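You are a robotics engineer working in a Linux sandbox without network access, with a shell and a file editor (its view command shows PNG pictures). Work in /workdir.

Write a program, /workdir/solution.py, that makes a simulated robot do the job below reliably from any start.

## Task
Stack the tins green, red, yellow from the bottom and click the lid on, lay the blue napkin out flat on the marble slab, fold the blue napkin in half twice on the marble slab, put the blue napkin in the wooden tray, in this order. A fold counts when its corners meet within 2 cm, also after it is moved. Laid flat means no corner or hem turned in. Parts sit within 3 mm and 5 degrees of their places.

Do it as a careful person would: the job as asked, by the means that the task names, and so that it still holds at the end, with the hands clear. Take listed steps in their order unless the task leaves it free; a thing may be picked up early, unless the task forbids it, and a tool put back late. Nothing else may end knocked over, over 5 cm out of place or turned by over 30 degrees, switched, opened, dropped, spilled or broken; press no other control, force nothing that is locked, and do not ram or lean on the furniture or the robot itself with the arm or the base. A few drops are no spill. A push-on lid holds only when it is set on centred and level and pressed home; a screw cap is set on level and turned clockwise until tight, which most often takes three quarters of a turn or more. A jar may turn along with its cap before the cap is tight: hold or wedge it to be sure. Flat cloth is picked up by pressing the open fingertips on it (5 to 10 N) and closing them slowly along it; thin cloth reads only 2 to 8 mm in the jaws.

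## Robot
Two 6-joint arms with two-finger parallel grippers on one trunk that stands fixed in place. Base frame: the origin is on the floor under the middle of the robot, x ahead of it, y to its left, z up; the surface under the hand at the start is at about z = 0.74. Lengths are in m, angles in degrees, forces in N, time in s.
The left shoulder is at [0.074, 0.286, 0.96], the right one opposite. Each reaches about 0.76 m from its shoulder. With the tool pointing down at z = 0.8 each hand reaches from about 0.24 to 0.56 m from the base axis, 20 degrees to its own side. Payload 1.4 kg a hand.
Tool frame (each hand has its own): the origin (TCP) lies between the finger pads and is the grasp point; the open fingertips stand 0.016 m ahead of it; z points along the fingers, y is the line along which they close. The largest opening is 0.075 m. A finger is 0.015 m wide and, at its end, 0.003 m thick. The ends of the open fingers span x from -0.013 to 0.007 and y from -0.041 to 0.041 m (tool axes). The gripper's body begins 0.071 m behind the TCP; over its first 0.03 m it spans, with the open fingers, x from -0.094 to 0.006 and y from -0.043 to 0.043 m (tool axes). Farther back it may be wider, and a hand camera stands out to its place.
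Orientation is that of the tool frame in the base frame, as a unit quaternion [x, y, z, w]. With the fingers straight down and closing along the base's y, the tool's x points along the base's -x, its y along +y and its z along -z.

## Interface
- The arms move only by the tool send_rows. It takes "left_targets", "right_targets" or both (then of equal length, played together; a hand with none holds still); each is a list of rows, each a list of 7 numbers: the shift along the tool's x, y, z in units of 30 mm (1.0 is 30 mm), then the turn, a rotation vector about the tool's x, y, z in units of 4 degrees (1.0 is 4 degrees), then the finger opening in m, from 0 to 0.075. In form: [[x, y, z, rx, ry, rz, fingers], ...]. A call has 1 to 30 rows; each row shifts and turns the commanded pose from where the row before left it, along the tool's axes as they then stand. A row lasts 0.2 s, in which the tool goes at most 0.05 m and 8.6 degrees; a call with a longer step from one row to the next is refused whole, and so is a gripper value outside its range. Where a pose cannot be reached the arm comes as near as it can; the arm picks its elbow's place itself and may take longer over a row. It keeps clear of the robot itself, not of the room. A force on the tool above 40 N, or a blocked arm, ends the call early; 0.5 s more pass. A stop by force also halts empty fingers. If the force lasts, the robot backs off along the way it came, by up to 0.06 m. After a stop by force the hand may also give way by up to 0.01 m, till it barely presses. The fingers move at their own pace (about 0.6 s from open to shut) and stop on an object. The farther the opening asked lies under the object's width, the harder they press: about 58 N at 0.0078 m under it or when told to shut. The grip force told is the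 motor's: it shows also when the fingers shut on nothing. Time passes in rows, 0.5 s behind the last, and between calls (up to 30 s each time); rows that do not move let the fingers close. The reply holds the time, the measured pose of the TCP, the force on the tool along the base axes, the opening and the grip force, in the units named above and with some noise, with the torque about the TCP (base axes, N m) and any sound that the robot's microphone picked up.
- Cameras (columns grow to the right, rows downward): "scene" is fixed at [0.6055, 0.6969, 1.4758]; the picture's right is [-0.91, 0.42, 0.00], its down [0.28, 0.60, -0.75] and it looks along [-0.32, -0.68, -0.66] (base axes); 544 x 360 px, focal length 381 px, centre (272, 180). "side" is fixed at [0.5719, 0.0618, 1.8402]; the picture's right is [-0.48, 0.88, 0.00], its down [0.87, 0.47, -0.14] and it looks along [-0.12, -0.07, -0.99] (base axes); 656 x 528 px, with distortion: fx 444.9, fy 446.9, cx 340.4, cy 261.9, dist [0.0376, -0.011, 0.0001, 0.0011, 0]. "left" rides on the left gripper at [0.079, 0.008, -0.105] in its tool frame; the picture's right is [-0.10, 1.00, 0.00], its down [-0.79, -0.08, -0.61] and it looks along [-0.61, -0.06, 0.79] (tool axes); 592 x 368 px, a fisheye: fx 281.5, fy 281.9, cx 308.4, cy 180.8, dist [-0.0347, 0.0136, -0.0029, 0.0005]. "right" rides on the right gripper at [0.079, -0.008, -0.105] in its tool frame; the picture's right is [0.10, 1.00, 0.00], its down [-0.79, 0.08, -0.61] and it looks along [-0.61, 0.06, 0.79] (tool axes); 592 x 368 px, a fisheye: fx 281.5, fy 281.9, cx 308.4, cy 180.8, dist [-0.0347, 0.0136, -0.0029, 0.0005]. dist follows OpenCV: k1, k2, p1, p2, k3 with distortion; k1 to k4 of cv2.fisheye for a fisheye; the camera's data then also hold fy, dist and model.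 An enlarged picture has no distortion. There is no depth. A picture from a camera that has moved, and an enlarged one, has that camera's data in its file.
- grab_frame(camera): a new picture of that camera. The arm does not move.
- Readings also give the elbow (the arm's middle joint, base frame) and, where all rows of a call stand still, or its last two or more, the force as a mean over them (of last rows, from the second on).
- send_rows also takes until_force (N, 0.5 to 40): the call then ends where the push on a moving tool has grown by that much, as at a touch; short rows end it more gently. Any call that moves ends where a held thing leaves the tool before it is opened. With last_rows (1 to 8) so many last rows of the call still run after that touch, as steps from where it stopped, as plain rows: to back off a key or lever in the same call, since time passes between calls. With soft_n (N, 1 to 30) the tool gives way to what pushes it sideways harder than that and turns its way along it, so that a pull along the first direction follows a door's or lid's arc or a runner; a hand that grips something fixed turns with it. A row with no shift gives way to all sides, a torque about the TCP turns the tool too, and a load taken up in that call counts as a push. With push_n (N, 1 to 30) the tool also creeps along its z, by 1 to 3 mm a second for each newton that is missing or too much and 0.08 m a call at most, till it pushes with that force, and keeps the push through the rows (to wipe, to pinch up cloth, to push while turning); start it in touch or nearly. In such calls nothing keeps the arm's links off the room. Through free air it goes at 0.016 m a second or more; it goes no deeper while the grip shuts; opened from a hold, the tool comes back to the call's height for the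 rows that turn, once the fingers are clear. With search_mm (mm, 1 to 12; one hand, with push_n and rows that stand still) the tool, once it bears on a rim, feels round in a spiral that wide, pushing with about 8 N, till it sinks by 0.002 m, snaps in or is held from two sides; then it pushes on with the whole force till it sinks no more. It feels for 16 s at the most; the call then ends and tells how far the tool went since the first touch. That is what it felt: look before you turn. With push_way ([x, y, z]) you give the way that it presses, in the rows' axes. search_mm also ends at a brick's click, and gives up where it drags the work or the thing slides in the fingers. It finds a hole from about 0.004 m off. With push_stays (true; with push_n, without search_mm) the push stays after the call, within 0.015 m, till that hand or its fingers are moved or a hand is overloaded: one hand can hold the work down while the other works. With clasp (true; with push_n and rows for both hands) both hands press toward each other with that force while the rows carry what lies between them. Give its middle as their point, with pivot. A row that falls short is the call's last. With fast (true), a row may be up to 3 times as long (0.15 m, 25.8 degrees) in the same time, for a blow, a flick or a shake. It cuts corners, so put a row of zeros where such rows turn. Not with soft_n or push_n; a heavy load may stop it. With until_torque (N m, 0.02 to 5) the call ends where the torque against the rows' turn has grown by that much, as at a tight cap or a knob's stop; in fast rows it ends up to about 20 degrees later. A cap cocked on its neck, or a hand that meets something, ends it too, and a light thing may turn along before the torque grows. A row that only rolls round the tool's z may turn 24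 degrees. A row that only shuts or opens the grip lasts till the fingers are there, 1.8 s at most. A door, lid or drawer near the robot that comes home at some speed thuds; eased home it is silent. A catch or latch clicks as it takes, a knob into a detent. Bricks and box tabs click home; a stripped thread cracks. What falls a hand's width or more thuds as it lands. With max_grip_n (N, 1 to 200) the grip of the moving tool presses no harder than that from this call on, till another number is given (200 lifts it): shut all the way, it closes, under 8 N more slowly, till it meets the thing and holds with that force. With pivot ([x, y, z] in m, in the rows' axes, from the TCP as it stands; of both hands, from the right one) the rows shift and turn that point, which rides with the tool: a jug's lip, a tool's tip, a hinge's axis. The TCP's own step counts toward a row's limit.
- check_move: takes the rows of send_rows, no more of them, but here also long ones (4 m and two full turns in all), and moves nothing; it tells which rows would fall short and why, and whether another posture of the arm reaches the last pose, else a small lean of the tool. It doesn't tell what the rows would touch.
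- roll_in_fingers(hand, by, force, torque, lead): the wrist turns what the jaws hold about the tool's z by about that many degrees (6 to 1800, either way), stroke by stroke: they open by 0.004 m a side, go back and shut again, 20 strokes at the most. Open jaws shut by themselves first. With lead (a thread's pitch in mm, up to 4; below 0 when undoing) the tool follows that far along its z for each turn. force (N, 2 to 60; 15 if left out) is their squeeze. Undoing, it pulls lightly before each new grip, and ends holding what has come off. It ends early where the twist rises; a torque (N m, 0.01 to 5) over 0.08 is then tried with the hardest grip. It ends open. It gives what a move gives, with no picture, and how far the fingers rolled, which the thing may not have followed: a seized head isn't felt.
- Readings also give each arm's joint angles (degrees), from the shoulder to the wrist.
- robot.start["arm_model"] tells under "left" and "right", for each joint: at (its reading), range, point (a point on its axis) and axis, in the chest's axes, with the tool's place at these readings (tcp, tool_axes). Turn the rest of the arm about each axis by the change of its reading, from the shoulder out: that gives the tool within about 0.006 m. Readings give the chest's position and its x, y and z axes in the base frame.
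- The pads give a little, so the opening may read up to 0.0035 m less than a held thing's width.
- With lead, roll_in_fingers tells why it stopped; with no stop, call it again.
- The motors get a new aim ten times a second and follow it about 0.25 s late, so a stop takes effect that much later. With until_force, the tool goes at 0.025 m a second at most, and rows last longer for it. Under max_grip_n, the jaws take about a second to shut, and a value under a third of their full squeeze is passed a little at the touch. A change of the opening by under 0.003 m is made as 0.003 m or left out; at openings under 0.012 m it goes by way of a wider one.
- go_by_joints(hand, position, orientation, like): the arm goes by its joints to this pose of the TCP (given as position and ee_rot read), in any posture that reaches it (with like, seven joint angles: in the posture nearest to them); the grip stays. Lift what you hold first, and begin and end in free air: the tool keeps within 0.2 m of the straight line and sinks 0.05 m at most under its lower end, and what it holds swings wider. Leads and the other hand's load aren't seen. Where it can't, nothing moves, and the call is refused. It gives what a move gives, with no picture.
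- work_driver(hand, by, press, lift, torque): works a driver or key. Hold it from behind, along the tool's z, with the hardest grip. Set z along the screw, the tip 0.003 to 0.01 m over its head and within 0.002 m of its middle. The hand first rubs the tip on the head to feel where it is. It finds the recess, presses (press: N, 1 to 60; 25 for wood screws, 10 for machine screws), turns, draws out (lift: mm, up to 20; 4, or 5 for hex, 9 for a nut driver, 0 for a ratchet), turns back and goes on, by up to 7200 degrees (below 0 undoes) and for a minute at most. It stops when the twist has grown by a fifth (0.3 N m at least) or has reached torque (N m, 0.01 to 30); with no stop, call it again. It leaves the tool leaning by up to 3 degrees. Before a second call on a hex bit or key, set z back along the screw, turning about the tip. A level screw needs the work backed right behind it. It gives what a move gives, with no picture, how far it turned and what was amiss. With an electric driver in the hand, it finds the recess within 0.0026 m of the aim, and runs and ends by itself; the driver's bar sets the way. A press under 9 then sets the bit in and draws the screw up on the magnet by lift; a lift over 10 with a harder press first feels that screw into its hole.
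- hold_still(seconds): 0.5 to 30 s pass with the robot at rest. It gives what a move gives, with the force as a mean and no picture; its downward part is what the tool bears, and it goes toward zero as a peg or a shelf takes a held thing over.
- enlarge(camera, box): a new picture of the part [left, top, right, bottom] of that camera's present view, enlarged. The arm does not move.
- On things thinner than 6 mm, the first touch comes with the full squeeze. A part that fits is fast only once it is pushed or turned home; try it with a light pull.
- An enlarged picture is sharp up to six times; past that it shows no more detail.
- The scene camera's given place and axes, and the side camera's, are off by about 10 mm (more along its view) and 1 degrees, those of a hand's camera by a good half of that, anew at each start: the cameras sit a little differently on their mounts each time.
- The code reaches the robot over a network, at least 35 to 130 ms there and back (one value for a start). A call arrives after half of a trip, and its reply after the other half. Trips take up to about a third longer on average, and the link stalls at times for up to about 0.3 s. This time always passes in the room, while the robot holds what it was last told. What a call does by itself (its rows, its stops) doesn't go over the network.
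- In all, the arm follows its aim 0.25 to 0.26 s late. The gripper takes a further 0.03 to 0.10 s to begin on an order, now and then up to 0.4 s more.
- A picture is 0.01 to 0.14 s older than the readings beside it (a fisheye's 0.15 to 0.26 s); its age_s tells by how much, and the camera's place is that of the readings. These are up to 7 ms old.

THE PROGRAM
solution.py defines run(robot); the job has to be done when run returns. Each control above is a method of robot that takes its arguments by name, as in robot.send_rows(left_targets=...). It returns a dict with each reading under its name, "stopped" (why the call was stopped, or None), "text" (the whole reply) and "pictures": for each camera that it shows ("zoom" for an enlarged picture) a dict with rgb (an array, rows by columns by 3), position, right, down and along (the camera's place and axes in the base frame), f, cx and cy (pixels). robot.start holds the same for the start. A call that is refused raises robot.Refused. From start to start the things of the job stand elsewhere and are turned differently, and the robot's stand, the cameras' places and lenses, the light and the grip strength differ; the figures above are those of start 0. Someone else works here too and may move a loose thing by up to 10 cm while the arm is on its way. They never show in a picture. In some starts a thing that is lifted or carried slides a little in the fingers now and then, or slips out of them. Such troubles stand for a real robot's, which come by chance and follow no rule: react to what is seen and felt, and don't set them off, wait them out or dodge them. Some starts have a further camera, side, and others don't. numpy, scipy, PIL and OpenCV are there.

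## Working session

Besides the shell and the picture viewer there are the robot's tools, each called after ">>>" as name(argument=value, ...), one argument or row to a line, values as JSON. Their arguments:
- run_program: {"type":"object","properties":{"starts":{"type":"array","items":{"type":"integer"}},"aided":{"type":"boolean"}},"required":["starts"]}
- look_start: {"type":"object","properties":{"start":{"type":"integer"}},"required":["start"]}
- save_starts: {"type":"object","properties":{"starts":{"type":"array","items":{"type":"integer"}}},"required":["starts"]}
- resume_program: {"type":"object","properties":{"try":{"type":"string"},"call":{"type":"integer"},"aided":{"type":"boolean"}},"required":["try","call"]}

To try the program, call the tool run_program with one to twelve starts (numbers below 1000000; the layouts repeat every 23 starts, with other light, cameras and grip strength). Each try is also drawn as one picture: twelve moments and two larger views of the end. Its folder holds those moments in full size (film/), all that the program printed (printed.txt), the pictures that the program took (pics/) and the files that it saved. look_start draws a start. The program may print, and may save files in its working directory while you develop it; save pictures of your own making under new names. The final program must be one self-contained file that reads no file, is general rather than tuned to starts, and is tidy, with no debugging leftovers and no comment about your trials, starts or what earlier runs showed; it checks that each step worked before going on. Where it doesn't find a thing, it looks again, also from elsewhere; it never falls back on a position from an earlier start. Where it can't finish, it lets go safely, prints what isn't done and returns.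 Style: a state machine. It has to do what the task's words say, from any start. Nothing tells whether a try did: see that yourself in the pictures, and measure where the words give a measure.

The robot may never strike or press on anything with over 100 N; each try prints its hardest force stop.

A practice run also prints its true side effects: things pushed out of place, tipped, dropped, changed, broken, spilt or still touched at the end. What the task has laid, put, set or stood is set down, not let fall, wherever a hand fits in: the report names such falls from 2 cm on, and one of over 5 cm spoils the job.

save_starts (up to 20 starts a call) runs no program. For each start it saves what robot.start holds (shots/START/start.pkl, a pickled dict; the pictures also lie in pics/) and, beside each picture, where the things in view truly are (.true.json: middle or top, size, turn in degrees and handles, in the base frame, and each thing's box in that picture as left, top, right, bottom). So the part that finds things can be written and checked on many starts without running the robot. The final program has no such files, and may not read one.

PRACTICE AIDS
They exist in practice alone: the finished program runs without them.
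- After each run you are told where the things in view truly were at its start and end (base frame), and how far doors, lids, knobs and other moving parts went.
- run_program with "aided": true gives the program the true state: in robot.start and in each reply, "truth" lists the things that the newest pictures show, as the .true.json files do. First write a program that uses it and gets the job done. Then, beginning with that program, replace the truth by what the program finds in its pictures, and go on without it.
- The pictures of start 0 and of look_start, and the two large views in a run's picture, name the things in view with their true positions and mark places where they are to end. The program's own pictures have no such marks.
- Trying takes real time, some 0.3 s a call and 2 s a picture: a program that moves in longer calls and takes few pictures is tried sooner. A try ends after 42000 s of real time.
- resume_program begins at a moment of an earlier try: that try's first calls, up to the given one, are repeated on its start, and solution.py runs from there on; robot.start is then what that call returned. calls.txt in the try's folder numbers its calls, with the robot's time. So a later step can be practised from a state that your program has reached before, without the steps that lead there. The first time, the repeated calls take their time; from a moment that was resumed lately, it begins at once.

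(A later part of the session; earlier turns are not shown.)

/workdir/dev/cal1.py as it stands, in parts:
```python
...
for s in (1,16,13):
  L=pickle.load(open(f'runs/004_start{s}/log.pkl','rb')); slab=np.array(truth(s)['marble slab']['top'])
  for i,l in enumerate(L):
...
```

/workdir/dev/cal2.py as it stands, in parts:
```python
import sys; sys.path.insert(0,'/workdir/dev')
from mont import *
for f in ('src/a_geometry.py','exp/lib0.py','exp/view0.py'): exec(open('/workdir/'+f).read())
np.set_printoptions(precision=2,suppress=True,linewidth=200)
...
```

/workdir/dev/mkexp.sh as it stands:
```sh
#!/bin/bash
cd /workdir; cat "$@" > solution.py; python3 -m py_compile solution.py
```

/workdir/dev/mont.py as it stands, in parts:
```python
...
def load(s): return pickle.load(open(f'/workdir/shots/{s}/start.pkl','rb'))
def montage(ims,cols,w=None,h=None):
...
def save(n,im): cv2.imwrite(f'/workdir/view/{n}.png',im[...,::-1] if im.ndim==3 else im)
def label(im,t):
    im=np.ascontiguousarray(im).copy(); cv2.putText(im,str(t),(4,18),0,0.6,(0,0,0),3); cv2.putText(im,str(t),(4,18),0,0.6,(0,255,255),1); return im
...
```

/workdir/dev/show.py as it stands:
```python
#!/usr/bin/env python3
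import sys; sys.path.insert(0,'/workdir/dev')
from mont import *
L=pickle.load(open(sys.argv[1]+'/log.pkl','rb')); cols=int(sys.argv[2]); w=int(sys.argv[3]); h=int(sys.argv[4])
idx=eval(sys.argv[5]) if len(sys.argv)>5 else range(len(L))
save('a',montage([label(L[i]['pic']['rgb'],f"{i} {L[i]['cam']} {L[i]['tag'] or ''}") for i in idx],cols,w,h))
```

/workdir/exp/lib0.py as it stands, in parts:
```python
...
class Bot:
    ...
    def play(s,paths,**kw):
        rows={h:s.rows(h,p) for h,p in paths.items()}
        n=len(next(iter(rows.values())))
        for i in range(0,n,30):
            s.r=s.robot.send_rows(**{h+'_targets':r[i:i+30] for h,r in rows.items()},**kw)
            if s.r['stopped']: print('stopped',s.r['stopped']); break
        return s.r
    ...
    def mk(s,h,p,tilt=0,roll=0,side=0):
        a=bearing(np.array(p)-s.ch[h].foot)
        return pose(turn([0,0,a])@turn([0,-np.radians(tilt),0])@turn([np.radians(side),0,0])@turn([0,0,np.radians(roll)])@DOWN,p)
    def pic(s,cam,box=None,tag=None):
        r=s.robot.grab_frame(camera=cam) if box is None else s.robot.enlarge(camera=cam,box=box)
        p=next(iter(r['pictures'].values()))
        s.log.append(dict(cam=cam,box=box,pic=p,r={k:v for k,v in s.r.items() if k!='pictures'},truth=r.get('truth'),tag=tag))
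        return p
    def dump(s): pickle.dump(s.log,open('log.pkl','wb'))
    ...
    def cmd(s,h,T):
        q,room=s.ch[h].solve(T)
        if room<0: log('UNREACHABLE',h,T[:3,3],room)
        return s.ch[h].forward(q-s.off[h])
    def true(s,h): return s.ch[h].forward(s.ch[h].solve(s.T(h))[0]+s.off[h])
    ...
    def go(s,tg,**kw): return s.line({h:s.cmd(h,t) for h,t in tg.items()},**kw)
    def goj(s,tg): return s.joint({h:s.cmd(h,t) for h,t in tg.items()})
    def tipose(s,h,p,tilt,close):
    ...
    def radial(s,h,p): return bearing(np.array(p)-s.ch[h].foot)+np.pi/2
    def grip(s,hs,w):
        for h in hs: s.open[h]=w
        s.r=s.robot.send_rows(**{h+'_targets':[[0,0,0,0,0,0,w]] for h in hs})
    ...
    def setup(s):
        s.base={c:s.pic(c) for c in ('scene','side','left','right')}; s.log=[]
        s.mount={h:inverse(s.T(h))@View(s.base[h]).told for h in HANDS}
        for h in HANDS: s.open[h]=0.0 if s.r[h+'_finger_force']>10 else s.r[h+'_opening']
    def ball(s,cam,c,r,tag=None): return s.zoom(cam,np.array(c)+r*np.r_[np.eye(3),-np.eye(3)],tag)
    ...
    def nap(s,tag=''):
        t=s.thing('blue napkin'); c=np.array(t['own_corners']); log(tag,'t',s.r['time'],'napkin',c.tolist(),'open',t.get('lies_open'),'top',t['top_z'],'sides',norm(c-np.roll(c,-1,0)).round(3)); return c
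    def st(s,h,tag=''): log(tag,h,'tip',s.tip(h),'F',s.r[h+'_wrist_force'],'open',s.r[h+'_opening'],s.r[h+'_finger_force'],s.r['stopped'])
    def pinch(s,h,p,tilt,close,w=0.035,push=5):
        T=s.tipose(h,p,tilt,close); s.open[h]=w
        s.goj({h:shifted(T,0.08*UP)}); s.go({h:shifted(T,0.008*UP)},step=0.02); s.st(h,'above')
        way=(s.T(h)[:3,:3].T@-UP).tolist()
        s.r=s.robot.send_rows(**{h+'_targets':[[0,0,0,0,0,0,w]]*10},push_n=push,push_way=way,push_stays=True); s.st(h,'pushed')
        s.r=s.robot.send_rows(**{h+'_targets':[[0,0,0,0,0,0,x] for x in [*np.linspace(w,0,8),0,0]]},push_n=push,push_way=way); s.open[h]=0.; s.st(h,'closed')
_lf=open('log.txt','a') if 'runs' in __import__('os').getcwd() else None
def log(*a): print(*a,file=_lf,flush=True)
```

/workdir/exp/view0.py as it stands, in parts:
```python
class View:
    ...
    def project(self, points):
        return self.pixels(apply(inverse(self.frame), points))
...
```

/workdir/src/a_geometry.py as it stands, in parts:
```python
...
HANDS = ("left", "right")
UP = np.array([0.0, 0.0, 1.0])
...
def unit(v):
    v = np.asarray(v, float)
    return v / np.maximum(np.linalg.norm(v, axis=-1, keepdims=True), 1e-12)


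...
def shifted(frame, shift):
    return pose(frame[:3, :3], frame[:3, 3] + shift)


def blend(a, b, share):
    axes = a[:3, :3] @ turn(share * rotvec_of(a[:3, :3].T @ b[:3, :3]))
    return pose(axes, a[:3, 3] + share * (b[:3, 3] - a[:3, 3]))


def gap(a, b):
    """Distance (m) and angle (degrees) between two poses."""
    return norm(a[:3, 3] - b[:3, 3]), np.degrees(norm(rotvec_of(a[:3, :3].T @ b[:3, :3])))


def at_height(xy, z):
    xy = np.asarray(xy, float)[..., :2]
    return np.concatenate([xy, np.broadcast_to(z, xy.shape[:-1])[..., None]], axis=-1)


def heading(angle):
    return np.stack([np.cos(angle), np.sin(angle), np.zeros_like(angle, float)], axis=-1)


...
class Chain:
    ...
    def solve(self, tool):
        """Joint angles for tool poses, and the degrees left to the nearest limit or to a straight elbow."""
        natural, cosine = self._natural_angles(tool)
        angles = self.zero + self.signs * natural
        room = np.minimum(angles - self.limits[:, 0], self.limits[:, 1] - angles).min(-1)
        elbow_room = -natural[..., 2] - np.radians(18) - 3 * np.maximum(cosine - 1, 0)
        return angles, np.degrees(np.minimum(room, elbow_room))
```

>>> run_program(
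  starts=[1],
  aided=true,
)

```text
start 1: the program ran to its end; ended at 37 s after 32 calls; force stops 0; side effects: none; picture: runs/005_start1/film.png
truly, at the start (base frame, m): green tiffin tin middle [0.3, 0.24, 0.763], turned -172.0 degrees; red tiffin tin middle [0.258, -0.249, 0.763], turned -91.0 degrees; yellow tiffin tin middle [0.304, 0.374, 0.763], turned -49.0 degrees; tiffin lid middle [0.275, -0.375, 0.754], turned -51.0 degrees; blue napkin middle [0.548, -0.281, 0.763], its own corners [[0.548, -0.266, 0.741], [0.613, -0.341, 0.743], [0.574, -0.261, 0.79], [0.461, -0.209, 0.741]], 17% lying open; marble slab top [0.41, -0.01, 0.75], turned -90.0 degrees; lunch tray top [0.501, 0.319, 0.745], turned -91.0 degrees; wooden tray middle [0.501, 0.319, 0.751], turned -91.0 degrees
truly, at the end (base frame, m): green tiffin tin middle [0.3, 0.24, 0.763], turned -172.0 degrees; red tiffin tin middle [0.258, -0.249, 0.763], turned -91.0 degrees; yellow tiffin tin middle [0.304, 0.374, 0.763], turned -49.0 degrees; tiffin lid middle [0.275, -0.375, 0.754], turned -51.0 degrees; blue napkin middle [0.406, -0.016, 0.761], its own corners [[0.39, 0.056, 0.751], [0.542, 0.042, 0.754], [0.338, -0.003, 0.751], [0.276, -0.142, 0.757]], 36% lying open; marble slab top [0.41, -0.01, 0.75], turned -90.0 degrees; lunch tray top [0.501, 0.319, 0.745], turned -91.0 degrees; wooden tray middle [0.501, 0.319, 0.751], turned -91.0 degrees
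```

```bash
cd /workdir; d=$(ls -d runs/* | tail -1); cat $d/log.txt; dev/show.py $d 4 480 400
```

```text
 t 0.0 napkin [[0.548, -0.266, 0.741], [0.613, -0.341, 0.743], [0.574, -0.261, 0.79], [0.461, -0.209, 0.741]] open 0.17 top 0.799 sides [0.099 0.101 0.134 0.104]
above right tip [ 0.48   -0.2232  0.7526] F [0.1, 0.5, 1.8] open 0.035 0.0 None
pushed right tip [ 0.4806 -0.2234  0.7409] F [-1.4, 0.3, 5.6] open 0.035 0.1 None
closed right tip [ 0.4864 -0.2255  0.7406] F [-1.1, -1.3, 9.0] open 0.0022 54.0 None
 right tip [ 0.4798 -0.2262  0.7978] F [-4.9, -0.8, -2.1] open 0.0022 54.0 None
 t 15.9 napkin [[0.548, -0.266, 0.74], [0.611, -0.341, 0.744], [0.544, -0.31, 0.779], [0.461, -0.228, 0.813]] open 0.16 top 0.814 sides [0.098 0.082 0.122 0.12 ]
 t 19.7 napkin [[0.426, -0.165, 0.97], [0.538, -0.164, 0.862], [0.402, -0.134, 0.986], [0.441, -0.165, 1.221]] open 0.14 top 1.248 sides [0.156 0.186 0.24  0.251]
 t 21.7 napkin [[0.419, 0.066, 0.978], [0.516, 0.101, 0.872], [0.391, 0.08, 0.997], [0.438, 0.04, 1.228]] open 0.13 top 1.257 sides [0.148 0.178 0.239 0.252]
 t 22.8 napkin [[0.407, 0.055, 0.98], [0.522, 0.094, 0.872], [0.379, 0.06, 0.999], [0.438, 0.04, 1.228]] open 0.14 top 1.257 sides [0.163 0.194 0.237 0.25 ]
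 t 24.0 napkin [[0.413, 0.05, 0.979], [0.52, 0.089, 0.872], [0.386, 0.062, 0.997], [0.438, 0.04, 1.228]] open 0.13 top 1.257 sides [0.156 0.185 0.238 0.25 ]
 t 25.2 napkin [[0.41, 0.046, 0.98], [0.522, 0.082, 0.871], [0.384, 0.057, 0.997], [0.438, 0.04, 1.228]] open 0.14 top 1.257 sides [0.16  0.189 0.238 0.25 ]
 t 27.0 napkin [[0.412, 0.088, 0.869], [0.521, 0.105, 0.759], [0.387, 0.094, 0.889], [0.443, 0.068, 1.123]] open 0.13 top 1.148 sides [0.156 0.187 0.242 0.257]
 t 32.2 napkin [[0.39, 0.056, 0.751], [0.542, 0.042, 0.754], [0.338, -0.003, 0.751], [0.28, -0.139, 0.789]] open 0.35 top 0.796 sides [0.153 0.209 0.153 0.227]
 t 33.4 napkin [[0.39, 0.056, 0.751], [0.542, 0.042, 0.754], [0.338, -0.003, 0.751], [0.276, -0.142, 0.757]] open 0.36 top 0.789 sides [0.153 0.209 0.152 0.229]
 t 37.2 napkin [[0.39, 0.056, 0.751], [0.542, 0.042, 0.754], [0.338, -0.003, 0.751], [0.276, -0.142, 0.757]] open 0.36 top 0.789 sides [0.153 0.209 0.152 0.229]
 t 37.2 napkin [[0.39, 0.056, 0.751], [0.542, 0.042, 0.754], [0.338, -0.003, 0.751], [0.276, -0.142, 0.757]] open 0.36 top 0.789 sides [0.153 0.209 0.152 0.229]
```

View /workdir/view/a.png

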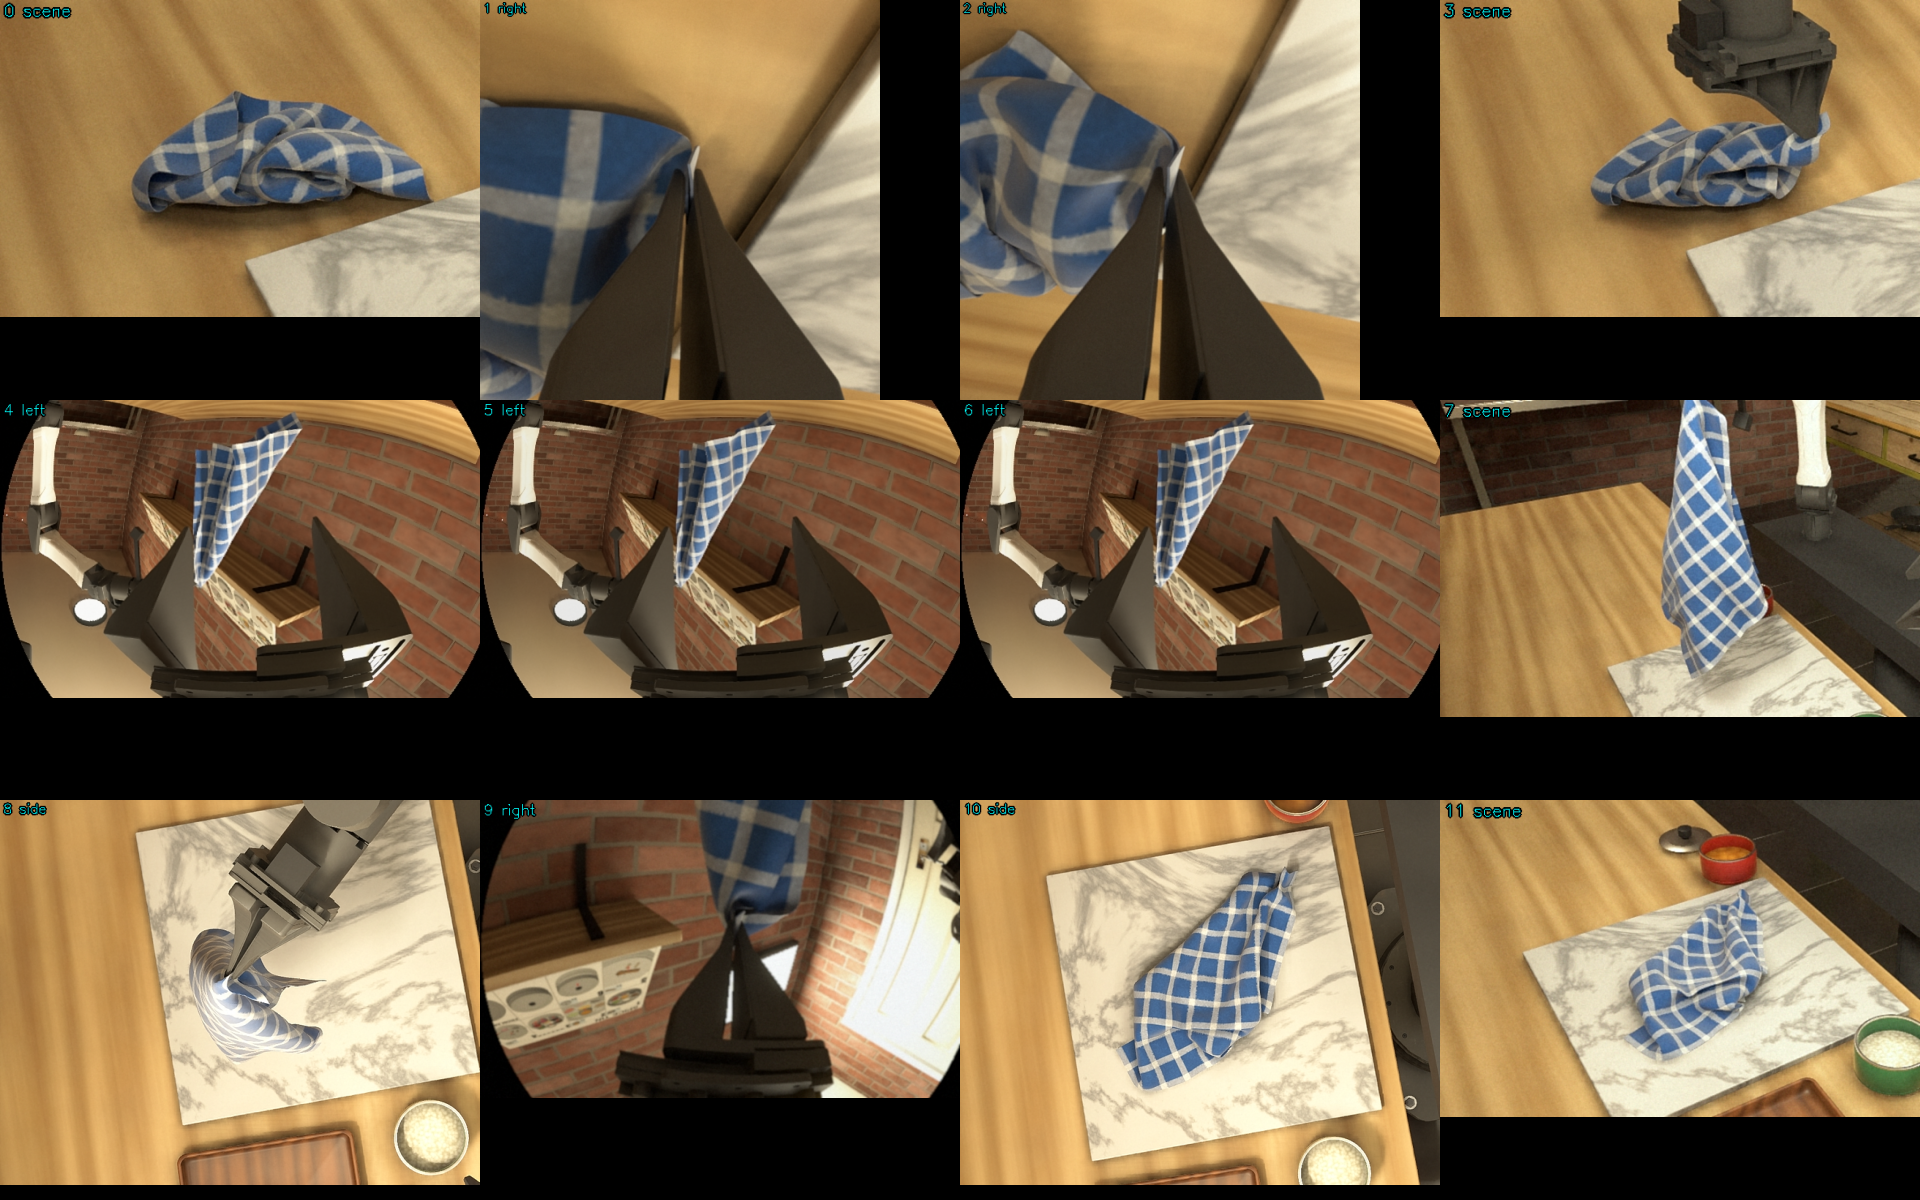

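```bash
cd /workdir; which gcc g++ cc clang rustc; python3 -c "import numba" ; python3 -c "import torch"; pip list 2>/dev/null | head -30; cat runs/005_start1/calls.txt | tr '\n' ';'; cat > exp/c2.py <<'E'
def run(robot):
    b=Bot(robot); b.setup(); slab=np.array([0.41,-0.01,0.75]); h='right'
    try:
        b.goj({'left':b.mk('left',[0.28,0.28,1.02],10)})
        def P(q,tilt): return b.tipose(h,q,tilt,b.radial(h,q))
        for ang in (0,90,-90,45):
            d=heading(np.radians(ang)); s=slab-0.15*d; e=slab+0.17*d
            b.go({h:P(at_height(s,1.16),72)}); b.r=robot.hold_still(seconds=0.5); b.nap(f'hang {ang}')
            b.go({h:P(at_height(e,0.78),45)},step=0.025); b.nap('laid')
            b.ball('side',slab,0.22,ang); b.ball('scene',slab,0.22,ang)
            b.go({h:P(at_height(slab,1.16),72)},step=0.045)
    finally: b.dump()
E
cat > dev/show.py <<'E'
#!/usr/bin/env python3
import sys; sys.path.insert(0,'/workdir/dev')
from mont import *
for f in ('src/a_geometry.py','exp/view0.py'): exec(open('/workdir/'+f).read())
L=pickle.load(open(sys.argv[1]+'/log.pkl','rb')); cols=int(sys.argv[2]); w=int(sys.argv[3]); h=int(sys.argv[4])
idx=eval(sys.argv[5]) if len(sys.argv)>5 else range(len(L))
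def im(l):
    v=View(l['pic']); a=v.rgb.copy()
    if l['cam'] in('side','scene'):
      for t in l['truth'] or []:
        if t['name']=='blue napkin':
            for k,p in enumerate(v.project(np.array(t['own_corners']))):
                cv2.circle(a,tuple(p.round().astype(int)),4,(255,0,0),1); cv2.putText(a,str(k),tuple(p.round().astype(int)+5),0,0.5,(255,0,0),2)
    return a
save('a',montage([label(im(L[i]),f"{i} {L[i]['cam']} {L[i]['tag'] if L[i]['tag'] is not None else ''}") for i in idx],cols,w,h))
E
dev/mkexp.sh src/a_geometry.py exp/lib0.py exp/view0.py exp/c2.py
```

```text
1 0.1 s grab_frame;2 0.2 s grab_frame;3 0.3 s grab_frame;4 0.4 s grab_frame;5 0.5 s enlarge;6 4.3 s send_rows;7 6.0 s send_rows;8 7.4 s send_rows;9 10.0 s send_rows;10 14.0 s send_rows;11 14.1 s enlarge;12 15.9 s send_rows;13 16.0 s enlarge;14 16.1 s enlarge;15 19.7 s send_rows;16 21.7 s send_rows;17 22.8 s hold_still;18 22.9 s grab_frame;19 24.0 s hold_still;20 24.1 s grab_frame;21 25.2 s hold_still;22 25.3 s grab_frame;23 25.4 s enlarge;24 25.5 s enlarge;25 25.6 s grab_frame;26 27.0 s send_rows;27 32.2 s send_rows;28 33.4 s send_rows;29 34.8 s send_rows;30 37.2 s send_rows;31 37.3 s enlarge;32 37.4 s enlarge;which: no gcc in (/usr/local/sbin:/usr/local/bin:/usr/sbin:/usr/bin:/sbin:/bin)
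which: no g++ in (/usr/local/sbin:/usr/local/bin:/usr/sbin:/usr/bin:/sbin:/bin)
which: no cc in (/usr/local/sbin:/usr/local/bin:/usr/sbin:/usr/bin:/sbin:/bin)
which: no clang in (/usr/local/sbin:/usr/local/bin:/usr/sbin:/usr/bin:/sbin:/bin)
which: no rustc in (/usr/local/sbin:/usr/local/bin:/usr/sbin:/usr/bin:/sbin:/bin)
Traceback (most recent call last):
  File "<string>", line 1, in <module>
    import numba
ModuleNotFoundError: No module named 'numba'
Traceback (most recent call last):
  File "<string>", line 1, in <module>
    import torch
ModuleNotFoundError: No module named 'torch'
```

>>> resume_program(
  try="005_start1",
  call=21,
  aided=true,
)

```text
start 1: the program ran to its end; ended at 70 s after 29 calls; force stops 0; side effects: lunch napkin is still touched; picture: runs/006_start1/film.png
truly, at the start (base frame, m): green tiffin tin middle [0.3, 0.24, 0.763], turned -172.0 degrees; red tiffin tin middle [0.258, -0.249, 0.763], turned -91.0 degrees; yellow tiffin tin middle [0.304, 0.374, 0.763], turned -49.0 degrees; tiffin lid middle [0.275, -0.375, 0.754], turned -51.0 degrees; blue napkin middle [0.548, -0.281, 0.763], its own corners [[0.548, -0.266, 0.741], [0.613, -0.341, 0.743], [0.574, -0.261, 0.79], [0.461, -0.209, 0.741]], 17% lying open; marble slab top [0.41, -0.01, 0.75], turned -90.0 degrees; lunch tray top [0.501, 0.319, 0.745], turned -91.0 degrees; wooden tray middle [0.501, 0.319, 0.751], turned -91.0 degrees
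truly, at the end (base frame, m): green tiffin tin middle [0.3, 0.24, 0.763], turned -172.0 degrees; red tiffin tin middle [0.258, -0.249, 0.763], turned -91.0 degrees; yellow tiffin tin middle [0.304, 0.374, 0.763], turned -49.0 degrees; tiffin lid middle [0.275, -0.375, 0.754], turned -51.0 degrees; blue napkin middle [0.414, -0.012, 0.975], its own corners [[0.355, -0.009, 0.894], [0.474, -0.044, 0.792], [0.363, 0.036, 0.904], [0.395, -0.017, 1.141]], 15% lying open; marble slab top [0.41, -0.01, 0.75], turned -90.0 degrees; lunch tray top [0.501, 0.319, 0.745], turned -91.0 degrees; wooden tray middle [0.501, 0.319, 0.751], turned -91.0 degrees
```

```bash
cd /workdir; d=$(ls -d runs/* | tail -1); cat $d/log.txt; dev/show.py $d 4 480 386 [0,2,4,6,1,3,5,7]
```

```text
hang 0 t 31.9 napkin [[0.223, -0.023, 0.892], [0.305, 0.013, 0.781], [0.195, -0.012, 0.909], [0.249, -0.027, 1.143]] open 0.12 top 1.171 sides [0.143 0.171 0.241 0.252]
laid t 36.5 napkin [[0.342, -0.017, 0.773], [0.322, 0.02, 0.751], [0.368, -0.072, 0.755], [0.554, -0.018, 0.781]] open 0.28 top 0.799 sides [0.047 0.103 0.195 0.212]
hang 90 t 42.0 napkin [[0.389, -0.193, 0.9], [0.468, -0.16, 0.788], [0.373, -0.112, 0.914], [0.386, -0.165, 1.151]] open 0.13 top 1.178 sides [0.141 0.165 0.243 0.253]
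laid t 46.7 napkin [[0.39, -0.054, 0.751], [0.447, -0.128, 0.751], [0.364, -0.024, 0.751], [0.401, 0.133, 0.779]] open 0.31 top 0.796 sides [0.093 0.133 0.164 0.189]
hang -90 t 52.2 napkin [[0.354, 0.139, 0.902], [0.478, 0.174, 0.789], [0.339, 0.155, 0.92], [0.394, 0.121, 1.149]] open 0.16 top 1.176 sides [0.171 0.192 0.238 0.251]
laid t 56.9 napkin [[0.374, 0.042, 0.753], [0.486, 0.12, 0.751], [0.37, -0.005, 0.755], [0.391, -0.182, 0.783]] open 0.31 top 0.815 sides [0.136 0.171 0.18  0.227]
hang 45 t 62.2 napkin [[0.272, -0.139, 0.895], [0.367, -0.095, 0.784], [0.268, -0.097, 0.904], [0.29, -0.129, 1.143]] open 0.14 top 1.17 sides [0.153 0.156 0.242 0.249]
laid t 66.8 napkin [[0.35, -0.016, 0.752], [0.401, -0.058, 0.751], [0.331, 0.0, 0.751], [0.507, 0.09, 0.78]] open 0.28 top 0.806 sides [0.066 0.091 0.2   0.191]
```

View /workdir/view/a.png

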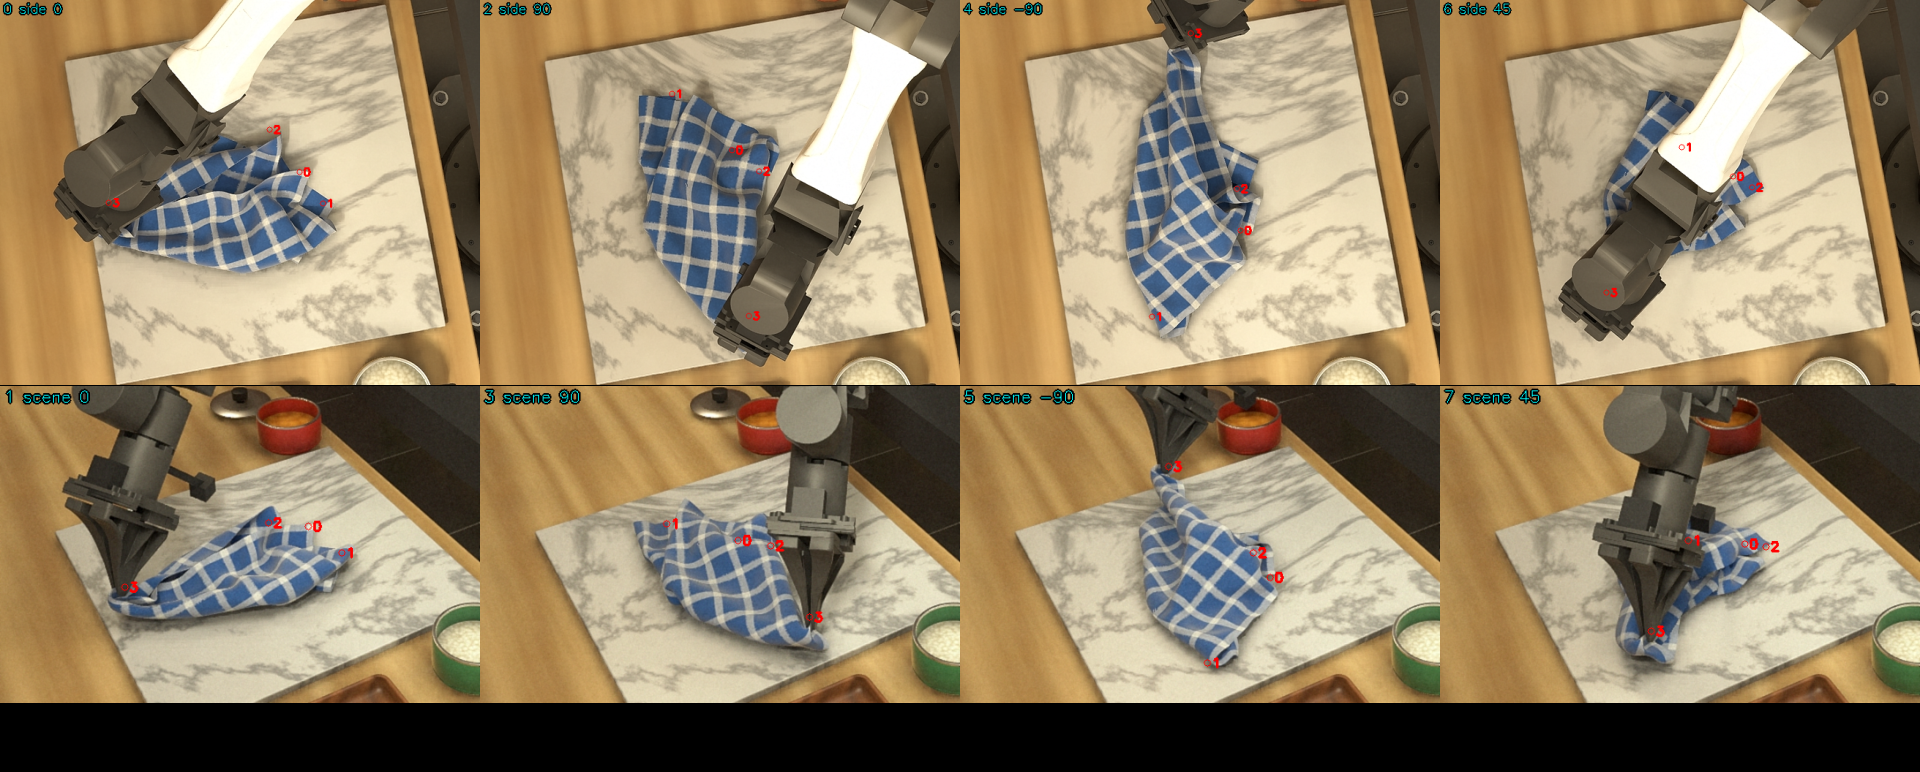

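```bash
cd /workdir; cat >> exp/lib0.py <<'E'
def _auto(s,h,p,close=None,lo=10):
    for tilt in range(lo,100,2):
        T=s.tipose(h,p,tilt,s.radial(h,p) if close is None else close)
        if s.ch[h].solve(T)[1]>8: return T,tilt
    log('no pose',h,p); return T,tilt
def _path(s,pts,step=0.03,lo=25):
    "pts: {h:[tip points]}"
    P={h:[s.true(h)]+[s.auto(h,p,lo=lo)[0] for p in ps] for h,ps in pts.items()}; out={h:[] for h in P}
    for k in range(len(next(iter(pts.values())))):
        n=max(int(np.ceil(max(gap(p[k],p[k+1])[0]/step,gap(p[k],p[k+1])[1]/7,1))) for p in P.values())
        for h,p in P.items(): out[h]+=[s.cmd(h,blend(p[k],p[k+1],(i+1)/n)) for i in range(n)]
    return s.play(out)
Bot.auto=_auto; Bot.path=_path
E
cat > exp/c3.py <<'E'
def run(robot):
    b=Bot(robot); b.setup(); slab=np.array([0.41,-0.01,0.75]); h='right'
    try:
        b.goj({'left':b.mk('left',[0.28,0.3,1.02],10)})
        b.path({h:[[0.44,0.16,1.17]]}); b.nap()
        b.path({h:[[0.44,0.14,1.10],[0.44,0.04,1.06],[0.44,-0.30,0.78]]},0.025); b.nap('laid')
        b.ball('side',slab,0.25); b.pic('left',[100,0,500,250]); c=b.nap()
        p=c[1]+0.02*unit(c[3]-c[1]); p[2]=0.75
        b.pinch('left',p,20,np.radians(70))
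        b.path({'left':[[0.47,0.10,0.85],[0.5,0.16,1.0]],'right':[[0.47,-0.22,0.85],[0.5,-0.19,1.0]]}); b.nap('stretched')
        b.r=robot.hold_still(seconds=1); b.nap(); b.st('left'); b.st('right')
        b.ball('scene',[0.5,0,0.9],0.22)
        b.path({'left':[[0.52,0.16,0.95],[0.44,0.16,0.91],[0.28,0.16,0.77]],'right':[[0.52,-0.19,0.95],[0.44,-0.19,0.91],[0.28,-0.19,0.77]]},0.02); b.nap('triangle')
        b.ball('side',slab,0.22); b.ball('scene',slab,0.22)
        b.grip(HANDS,0.04); b.go({h:shifted(b.true(h),0.08*UP) for h in HANDS})
        b.goj({h:b.mk(h,[0.25,sg*0.33,1.0],10) for h,sg in zip(HANDS,(1,-1))}); b.nap()
        b.ball('side',slab,0.22); b.ball('scene',slab,0.22)
    finally: b.dump()
E
dev/mkexp.sh src/a_geometry.py exp/lib0.py exp/view0.py exp/c3.py
```

```text
(no output)
```

>>> resume_program(
  try="005_start1",
  call=21,
  aided=true,
)

```text
start 1: the program ran to its end; ended at 66 s after 24 calls; force stops 0; side effects: none; picture: runs/007_start1/film.png
truly, at the start (base frame, m): green tiffin tin middle [0.3, 0.24, 0.763], turned -172.0 degrees; red tiffin tin middle [0.258, -0.249, 0.763], turned -91.0 degrees; yellow tiffin tin middle [0.304, 0.374, 0.763], turned -49.0 degrees; tiffin lid middle [0.275, -0.375, 0.754], turned -51.0 degrees; blue napkin middle [0.548, -0.281, 0.763], its own corners [[0.548, -0.266, 0.741], [0.613, -0.341, 0.743], [0.574, -0.261, 0.79], [0.461, -0.209, 0.741]], 17% lying open; marble slab top [0.41, -0.01, 0.75], turned -90.0 degrees; lunch tray top [0.501, 0.319, 0.745], turned -91.0 degrees; wooden tray middle [0.501, 0.319, 0.751], turned -91.0 degrees
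truly, at the end (base frame, m): green tiffin tin middle [0.3, 0.24, 0.763], turned -172.0 degrees; red tiffin tin middle [0.258, -0.249, 0.763], turned -91.0 degrees; yellow tiffin tin middle [0.304, 0.374, 0.763], turned -49.0 degrees; tiffin lid middle [0.275, -0.375, 0.754], turned -51.0 degrees; blue napkin middle [0.281, -0.028, 0.761], its own corners [[0.341, -0.013, 0.751], [0.337, 0.114, 0.756], [0.369, -0.028, 0.751], [0.286, -0.187, 0.752]], 30% lying open; marble slab top [0.41, -0.01, 0.75], turned -90.0 degrees; lunch tray top [0.501, 0.319, 0.745], turned -91.0 degrees; wooden tray middle [0.501, 0.319, 0.751], turned -91.0 degrees
```

```bash
cd /workdir; d=$(ls -d runs/* | tail -1); cat $d/log.txt; dev/show.py $d 4 480 386
```

```text
 t 30.3 napkin [[0.391, 0.164, 0.907], [0.501, 0.197, 0.796], [0.366, 0.173, 0.925], [0.424, 0.144, 1.16]] open 0.13 top 1.185 sides [0.16  0.188 0.244 0.256]
laid t 36.1 napkin [[0.395, -0.041, 0.751], [0.566, -0.001, 0.765], [0.365, -0.121, 0.751], [0.417, -0.292, 0.793]] open 0.37 top 0.799 sides [0.176 0.235 0.184 0.255]
 t 36.1 napkin [[0.395, -0.041, 0.751], [0.566, -0.001, 0.765], [0.365, -0.121, 0.751], [0.417, -0.292, 0.793]] open 0.37 top 0.799 sides [0.176 0.235 0.184 0.255]
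UNREACHABLE left [ 0.5518 -0.0169  0.845 ] -50.50575142651235
UNREACHABLE left [ 0.5518 -0.0169  0.773 ] -33.75580718181265
above left tip [ 0.5482 -0.0122  0.759 ] F [-4.4, 2.4, 3.1] open 0.035 0.1 None
pushed left tip [ 0.5548 -0.0161  0.7565] F [4.3, -3.3, 5.5] open 0.035 0.7 None
closed left tip [ 0.5669 -0.0249  0.7563] F [-3.3, 1.9, 10.0] open 0.0026 10.6 None
stretched t 55.2 napkin [[0.444, -0.002, 0.831], [0.516, 0.145, 0.98], [0.475, -0.018, 0.81], [0.478, -0.186, 1.004]] open 0.23 top 1.01 sides [0.221 0.239 0.257 0.255]
 t 56.8 napkin [[0.437, -0.001, 0.832], [0.516, 0.145, 0.98], [0.467, -0.018, 0.809], [0.478, -0.186, 1.005]] open 0.24 top 1.01 sides [0.222 0.241 0.258 0.257]
 left tip [0.4987 0.1503 0.9744] F [-2.5, -0.9, -0.6] open 0.0026 9.9 None
 right tip [ 0.5016 -0.1845  0.9962] F [-1.8, 0.4, -1.3] open 0.0022 54.5 None
triangle t 61.3 napkin [[0.343, 0.007, 0.751], [0.31, 0.157, 0.788], [0.37, -0.011, 0.751], [0.279, -0.194, 0.793]] open 0.29 top 0.801 sides [0.158 0.182 0.209 0.215]
 t 65.5 napkin [[0.341, -0.013, 0.751], [0.337, 0.114, 0.756], [0.369, -0.028, 0.751], [0.286, -0.187, 0.752]] open 0.3 top 0.789 sides [0.127 0.146 0.179 0.182]
```

View /workdir/view/a.png

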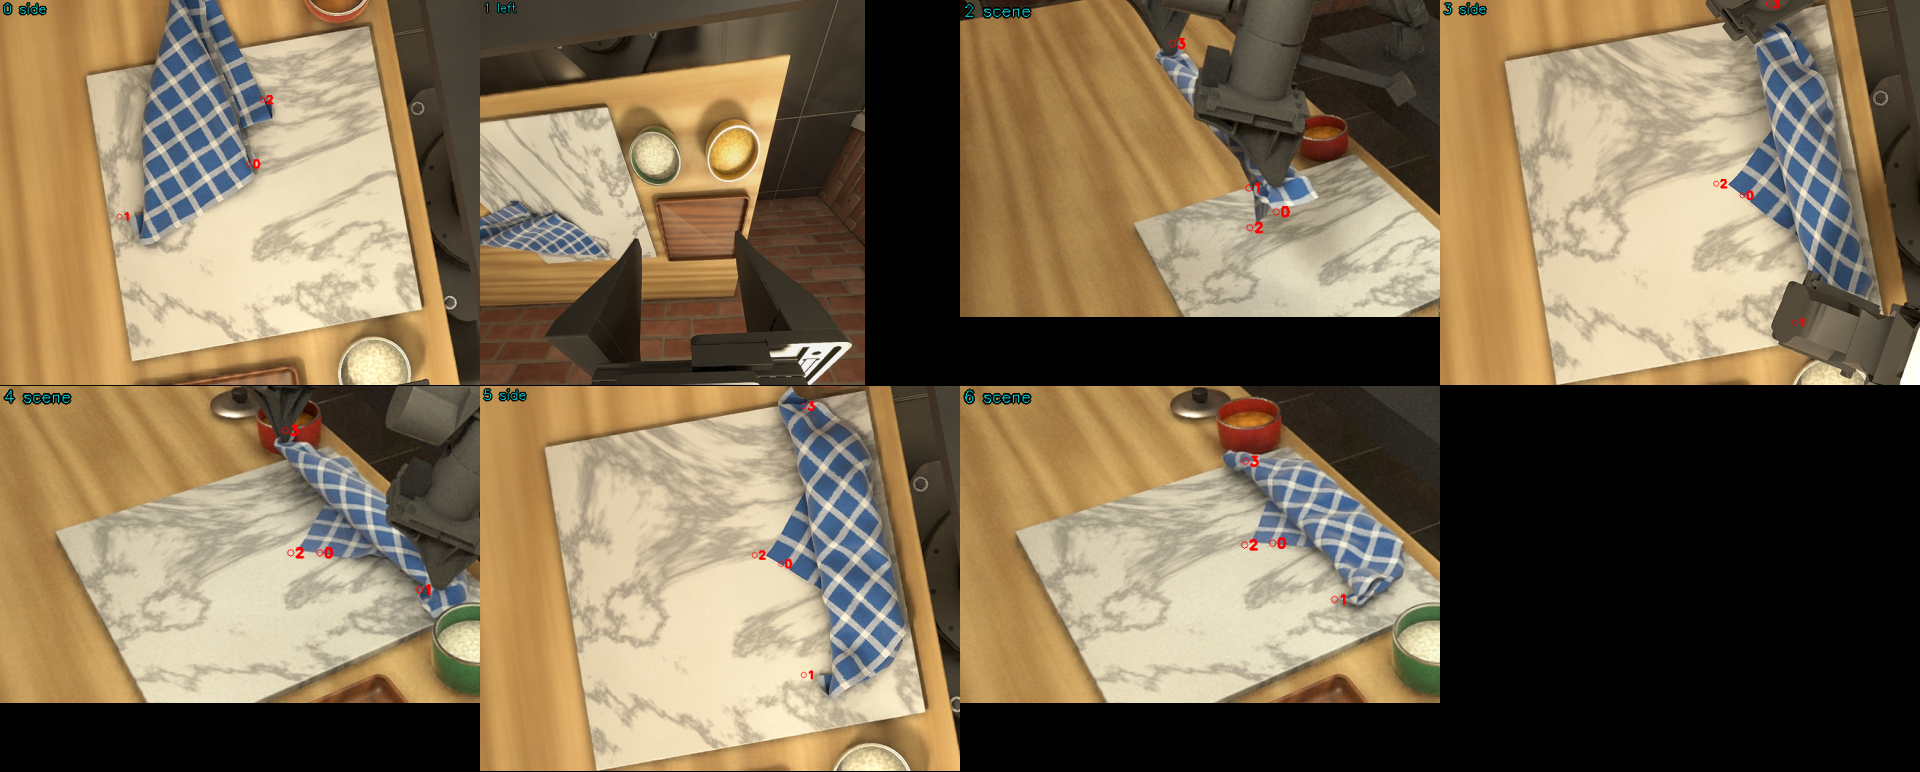

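```bash
cd /workdir; cat runs/007_start1/calls.txt | tr '\n' ';' | cut -c300-900; python3 - <<'E'
s=open('/workdir/exp/lib0.py').read()
s=s.replace("for x in [*np.linspace(w,0,8),0,0]]","for x in [*np.arange(w-0.004,0.011,-0.004),0,0]]").replace("[[0,0,0,0,0,0,w]]*10","[[0,0,0,0,0,0,w]]*6")
open('/workdir/exp/lib0.py','w').write(s)
E
cat > exp/c4.py <<'E'
def run(robot):
    b=Bot(robot); b.setup(); slab=np.array([0.41,-0.01,0.75]); h='right'
    try:
        c=b.nap()
        p=c[0]+[0.012,-0.012,0]; p[2]=0.75
        b.pinch('left',p,20,b.radial('left',p),w=0.028); b.pic('left',[200,80,420,260])
        b.path({'left':[[0.42,0.02,0.85],[0.56,0.115,1.08]],'right':[[0.44,-0.22,0.85],[0.56,-0.135,1.08]]}); b.nap('stretched')
        b.r=robot.hold_still(seconds=1); b.nap(); b.st('left'); b.st('right')
        b.ball('scene',[0.5,0,0.9],0.22); b.pic('left',[100,0,500,250])
        b.path({'left':[[0.60,0.115,1.02],[0.56,0.115,0.99],[0.28,0.115,0.765]],'right':[[0.60,-0.135,1.02],[0.56,-0.135,0.99],[0.28,-0.135,0.765]]},0.02,lo=10); b.nap('laid')
        b.ball('scene',slab,0.22); b.pic('left',[200,80,420,260]); b.pic('right',[200,80,420,260])
        b.grip(HANDS,0.03); b.go({h:shifted(b.true(h),0.08*UP) for h in HANDS})
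        b.goj({h:b.mk(h,[0.25,sg*0.33,1.0],10) for h,sg in zip(HANDS,(1,-1))}); b.nap()
        b.ball('side',slab,0.22); b.ball('scene',slab,0.22)
    finally: b.dump()
E
dev/mkexp.sh src/a_geometry.py exp/lib0.py exp/view0.py exp/c4.py
```

```text
17 22.8 s hold_still;18 22.9 s grab_frame;19 24.0 s hold_still;20 24.1 s grab_frame;21 25.2 s hold_still;22 25.3 s grab_frame;23 25.4 s grab_frame;24 25.5 s grab_frame;25 25.6 s grab_frame;26 28.6 s send_rows;27 30.3 s send_rows;28 36.1 s send_rows;29 36.2 s enlarge;30 36.3 s enlarge;31 39.4 s send_rows;32 40.8 s send_rows;33 43.4 s send_rows;34 52.0 s send_rows;35 55.2 s send_rows;36 56.8 s hold_still;37 56.9 s enlarge;38 61.3 s send_rows;39 61.4 s enlarge;40 61.5 s enlarge;41 62.5 s send_rows;42 63.7 s send_rows;43 65.5 s send_rows;44 65.6 s enlarge;45 65.7 s enlarge;
```

>>> resume_program(
  try="007_start1",
  call=28,
  aided=true,
)

```text
start 1: the program ran to its end; ended at 66 s after 22 calls; force stops 0; side effects: none; picture: runs/008_start1/film.png
truly, at the start (base frame, m): green tiffin tin middle [0.3, 0.24, 0.763], turned -172.0 degrees; red tiffin tin middle [0.258, -0.249, 0.763], turned -91.0 degrees; yellow tiffin tin middle [0.304, 0.374, 0.763], turned -49.0 degrees; tiffin lid middle [0.275, -0.375, 0.754], turned -51.0 degrees; blue napkin middle [0.548, -0.281, 0.763], its own corners [[0.548, -0.266, 0.741], [0.613, -0.341, 0.743], [0.574, -0.261, 0.79], [0.461, -0.209, 0.741]], 17% lying open; marble slab top [0.41, -0.01, 0.75], turned -90.0 degrees; lunch tray top [0.501, 0.319, 0.745], turned -91.0 degrees; wooden tray middle [0.501, 0.319, 0.751], turned -91.0 degrees
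truly, at the end (base frame, m): green tiffin tin middle [0.3, 0.24, 0.763], turned -172.0 degrees; red tiffin tin middle [0.258, -0.249, 0.763], turned -91.0 degrees; yellow tiffin tin middle [0.304, 0.374, 0.763], turned -49.0 degrees; tiffin lid middle [0.275, -0.375, 0.754], turned -51.0 degrees; blue napkin middle [0.358, -0.003, 0.755], its own corners [[0.365, 0.111, 0.751], [0.48, 0.166, 0.76], [0.506, -0.147, 0.751], [0.253, -0.156, 0.754]], 71% lying open; marble slab top [0.41, -0.01, 0.75], turned -90.0 degrees; lunch tray top [0.501, 0.319, 0.745], turned -91.0 degrees; wooden tray middle [0.501, 0.319, 0.751], turned -91.0 degrees
```

```bash
cd /workdir; d=$(ls -d runs/* | tail -1); cat $d/log.txt; dev/show.py $d 4 480 386; tail -4 $d/calls.txt
```

```text
 t 36.1 napkin [[0.395, -0.041, 0.751], [0.566, -0.001, 0.765], [0.365, -0.121, 0.751], [0.417, -0.292, 0.793]] open 0.37 top 0.799 sides [0.176 0.235 0.184 0.255]
above left tip [ 0.4066 -0.0544  0.7588] F [1.7, -1.6, 0.3] open 0.0281 0.0 None
pushed left tip [ 0.4108 -0.0576  0.7563] F [-6.1, 6.4, 6.2] open 0.0281 0.2 None
closed left tip [ 0.4198 -0.0649  0.756 ] F [-1.6, 1.7, 8.7] open 0.0019 8.3 None
stretched t 53.8 napkin [[0.569, 0.114, 0.968], [0.658, 0.143, 0.894], [0.58, -0.117, 0.824], [0.54, -0.142, 1.081]] open 0.13 top 1.093 sides [0.119 0.28  0.261 0.281]
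 t 55.4 napkin [[0.569, 0.113, 0.966], [0.644, 0.138, 0.885], [0.564, -0.116, 0.821], [0.54, -0.142, 1.081]] open 0.12 top 1.093 sides [0.113 0.274 0.262 0.281]
 left tip [0.5605 0.11   1.051 ] F [-3.5, 1.4, -2.2] open 0.0019 8.4 None
 right tip [ 0.564  -0.1371  1.0799] F [-3.7, -1.5, -3.0] open 0.0022 54.0 None
laid t 61.2 napkin [[0.365, 0.112, 0.751], [0.479, 0.166, 0.761], [0.506, -0.147, 0.751], [0.266, -0.153, 0.778]] open 0.68 top 0.784 sides [0.127 0.314 0.242 0.284]
 t 65.7 napkin [[0.365, 0.111, 0.751], [0.48, 0.166, 0.76], [0.506, -0.147, 0.751], [0.253, -0.156, 0.754]] open 0.71 top 0.787 sides [0.128 0.314 0.253 0.29 ]
47 63.7 s send_rows
48 65.7 s send_rows
49 65.8 s enlarge
50 65.9 s enlarge
```

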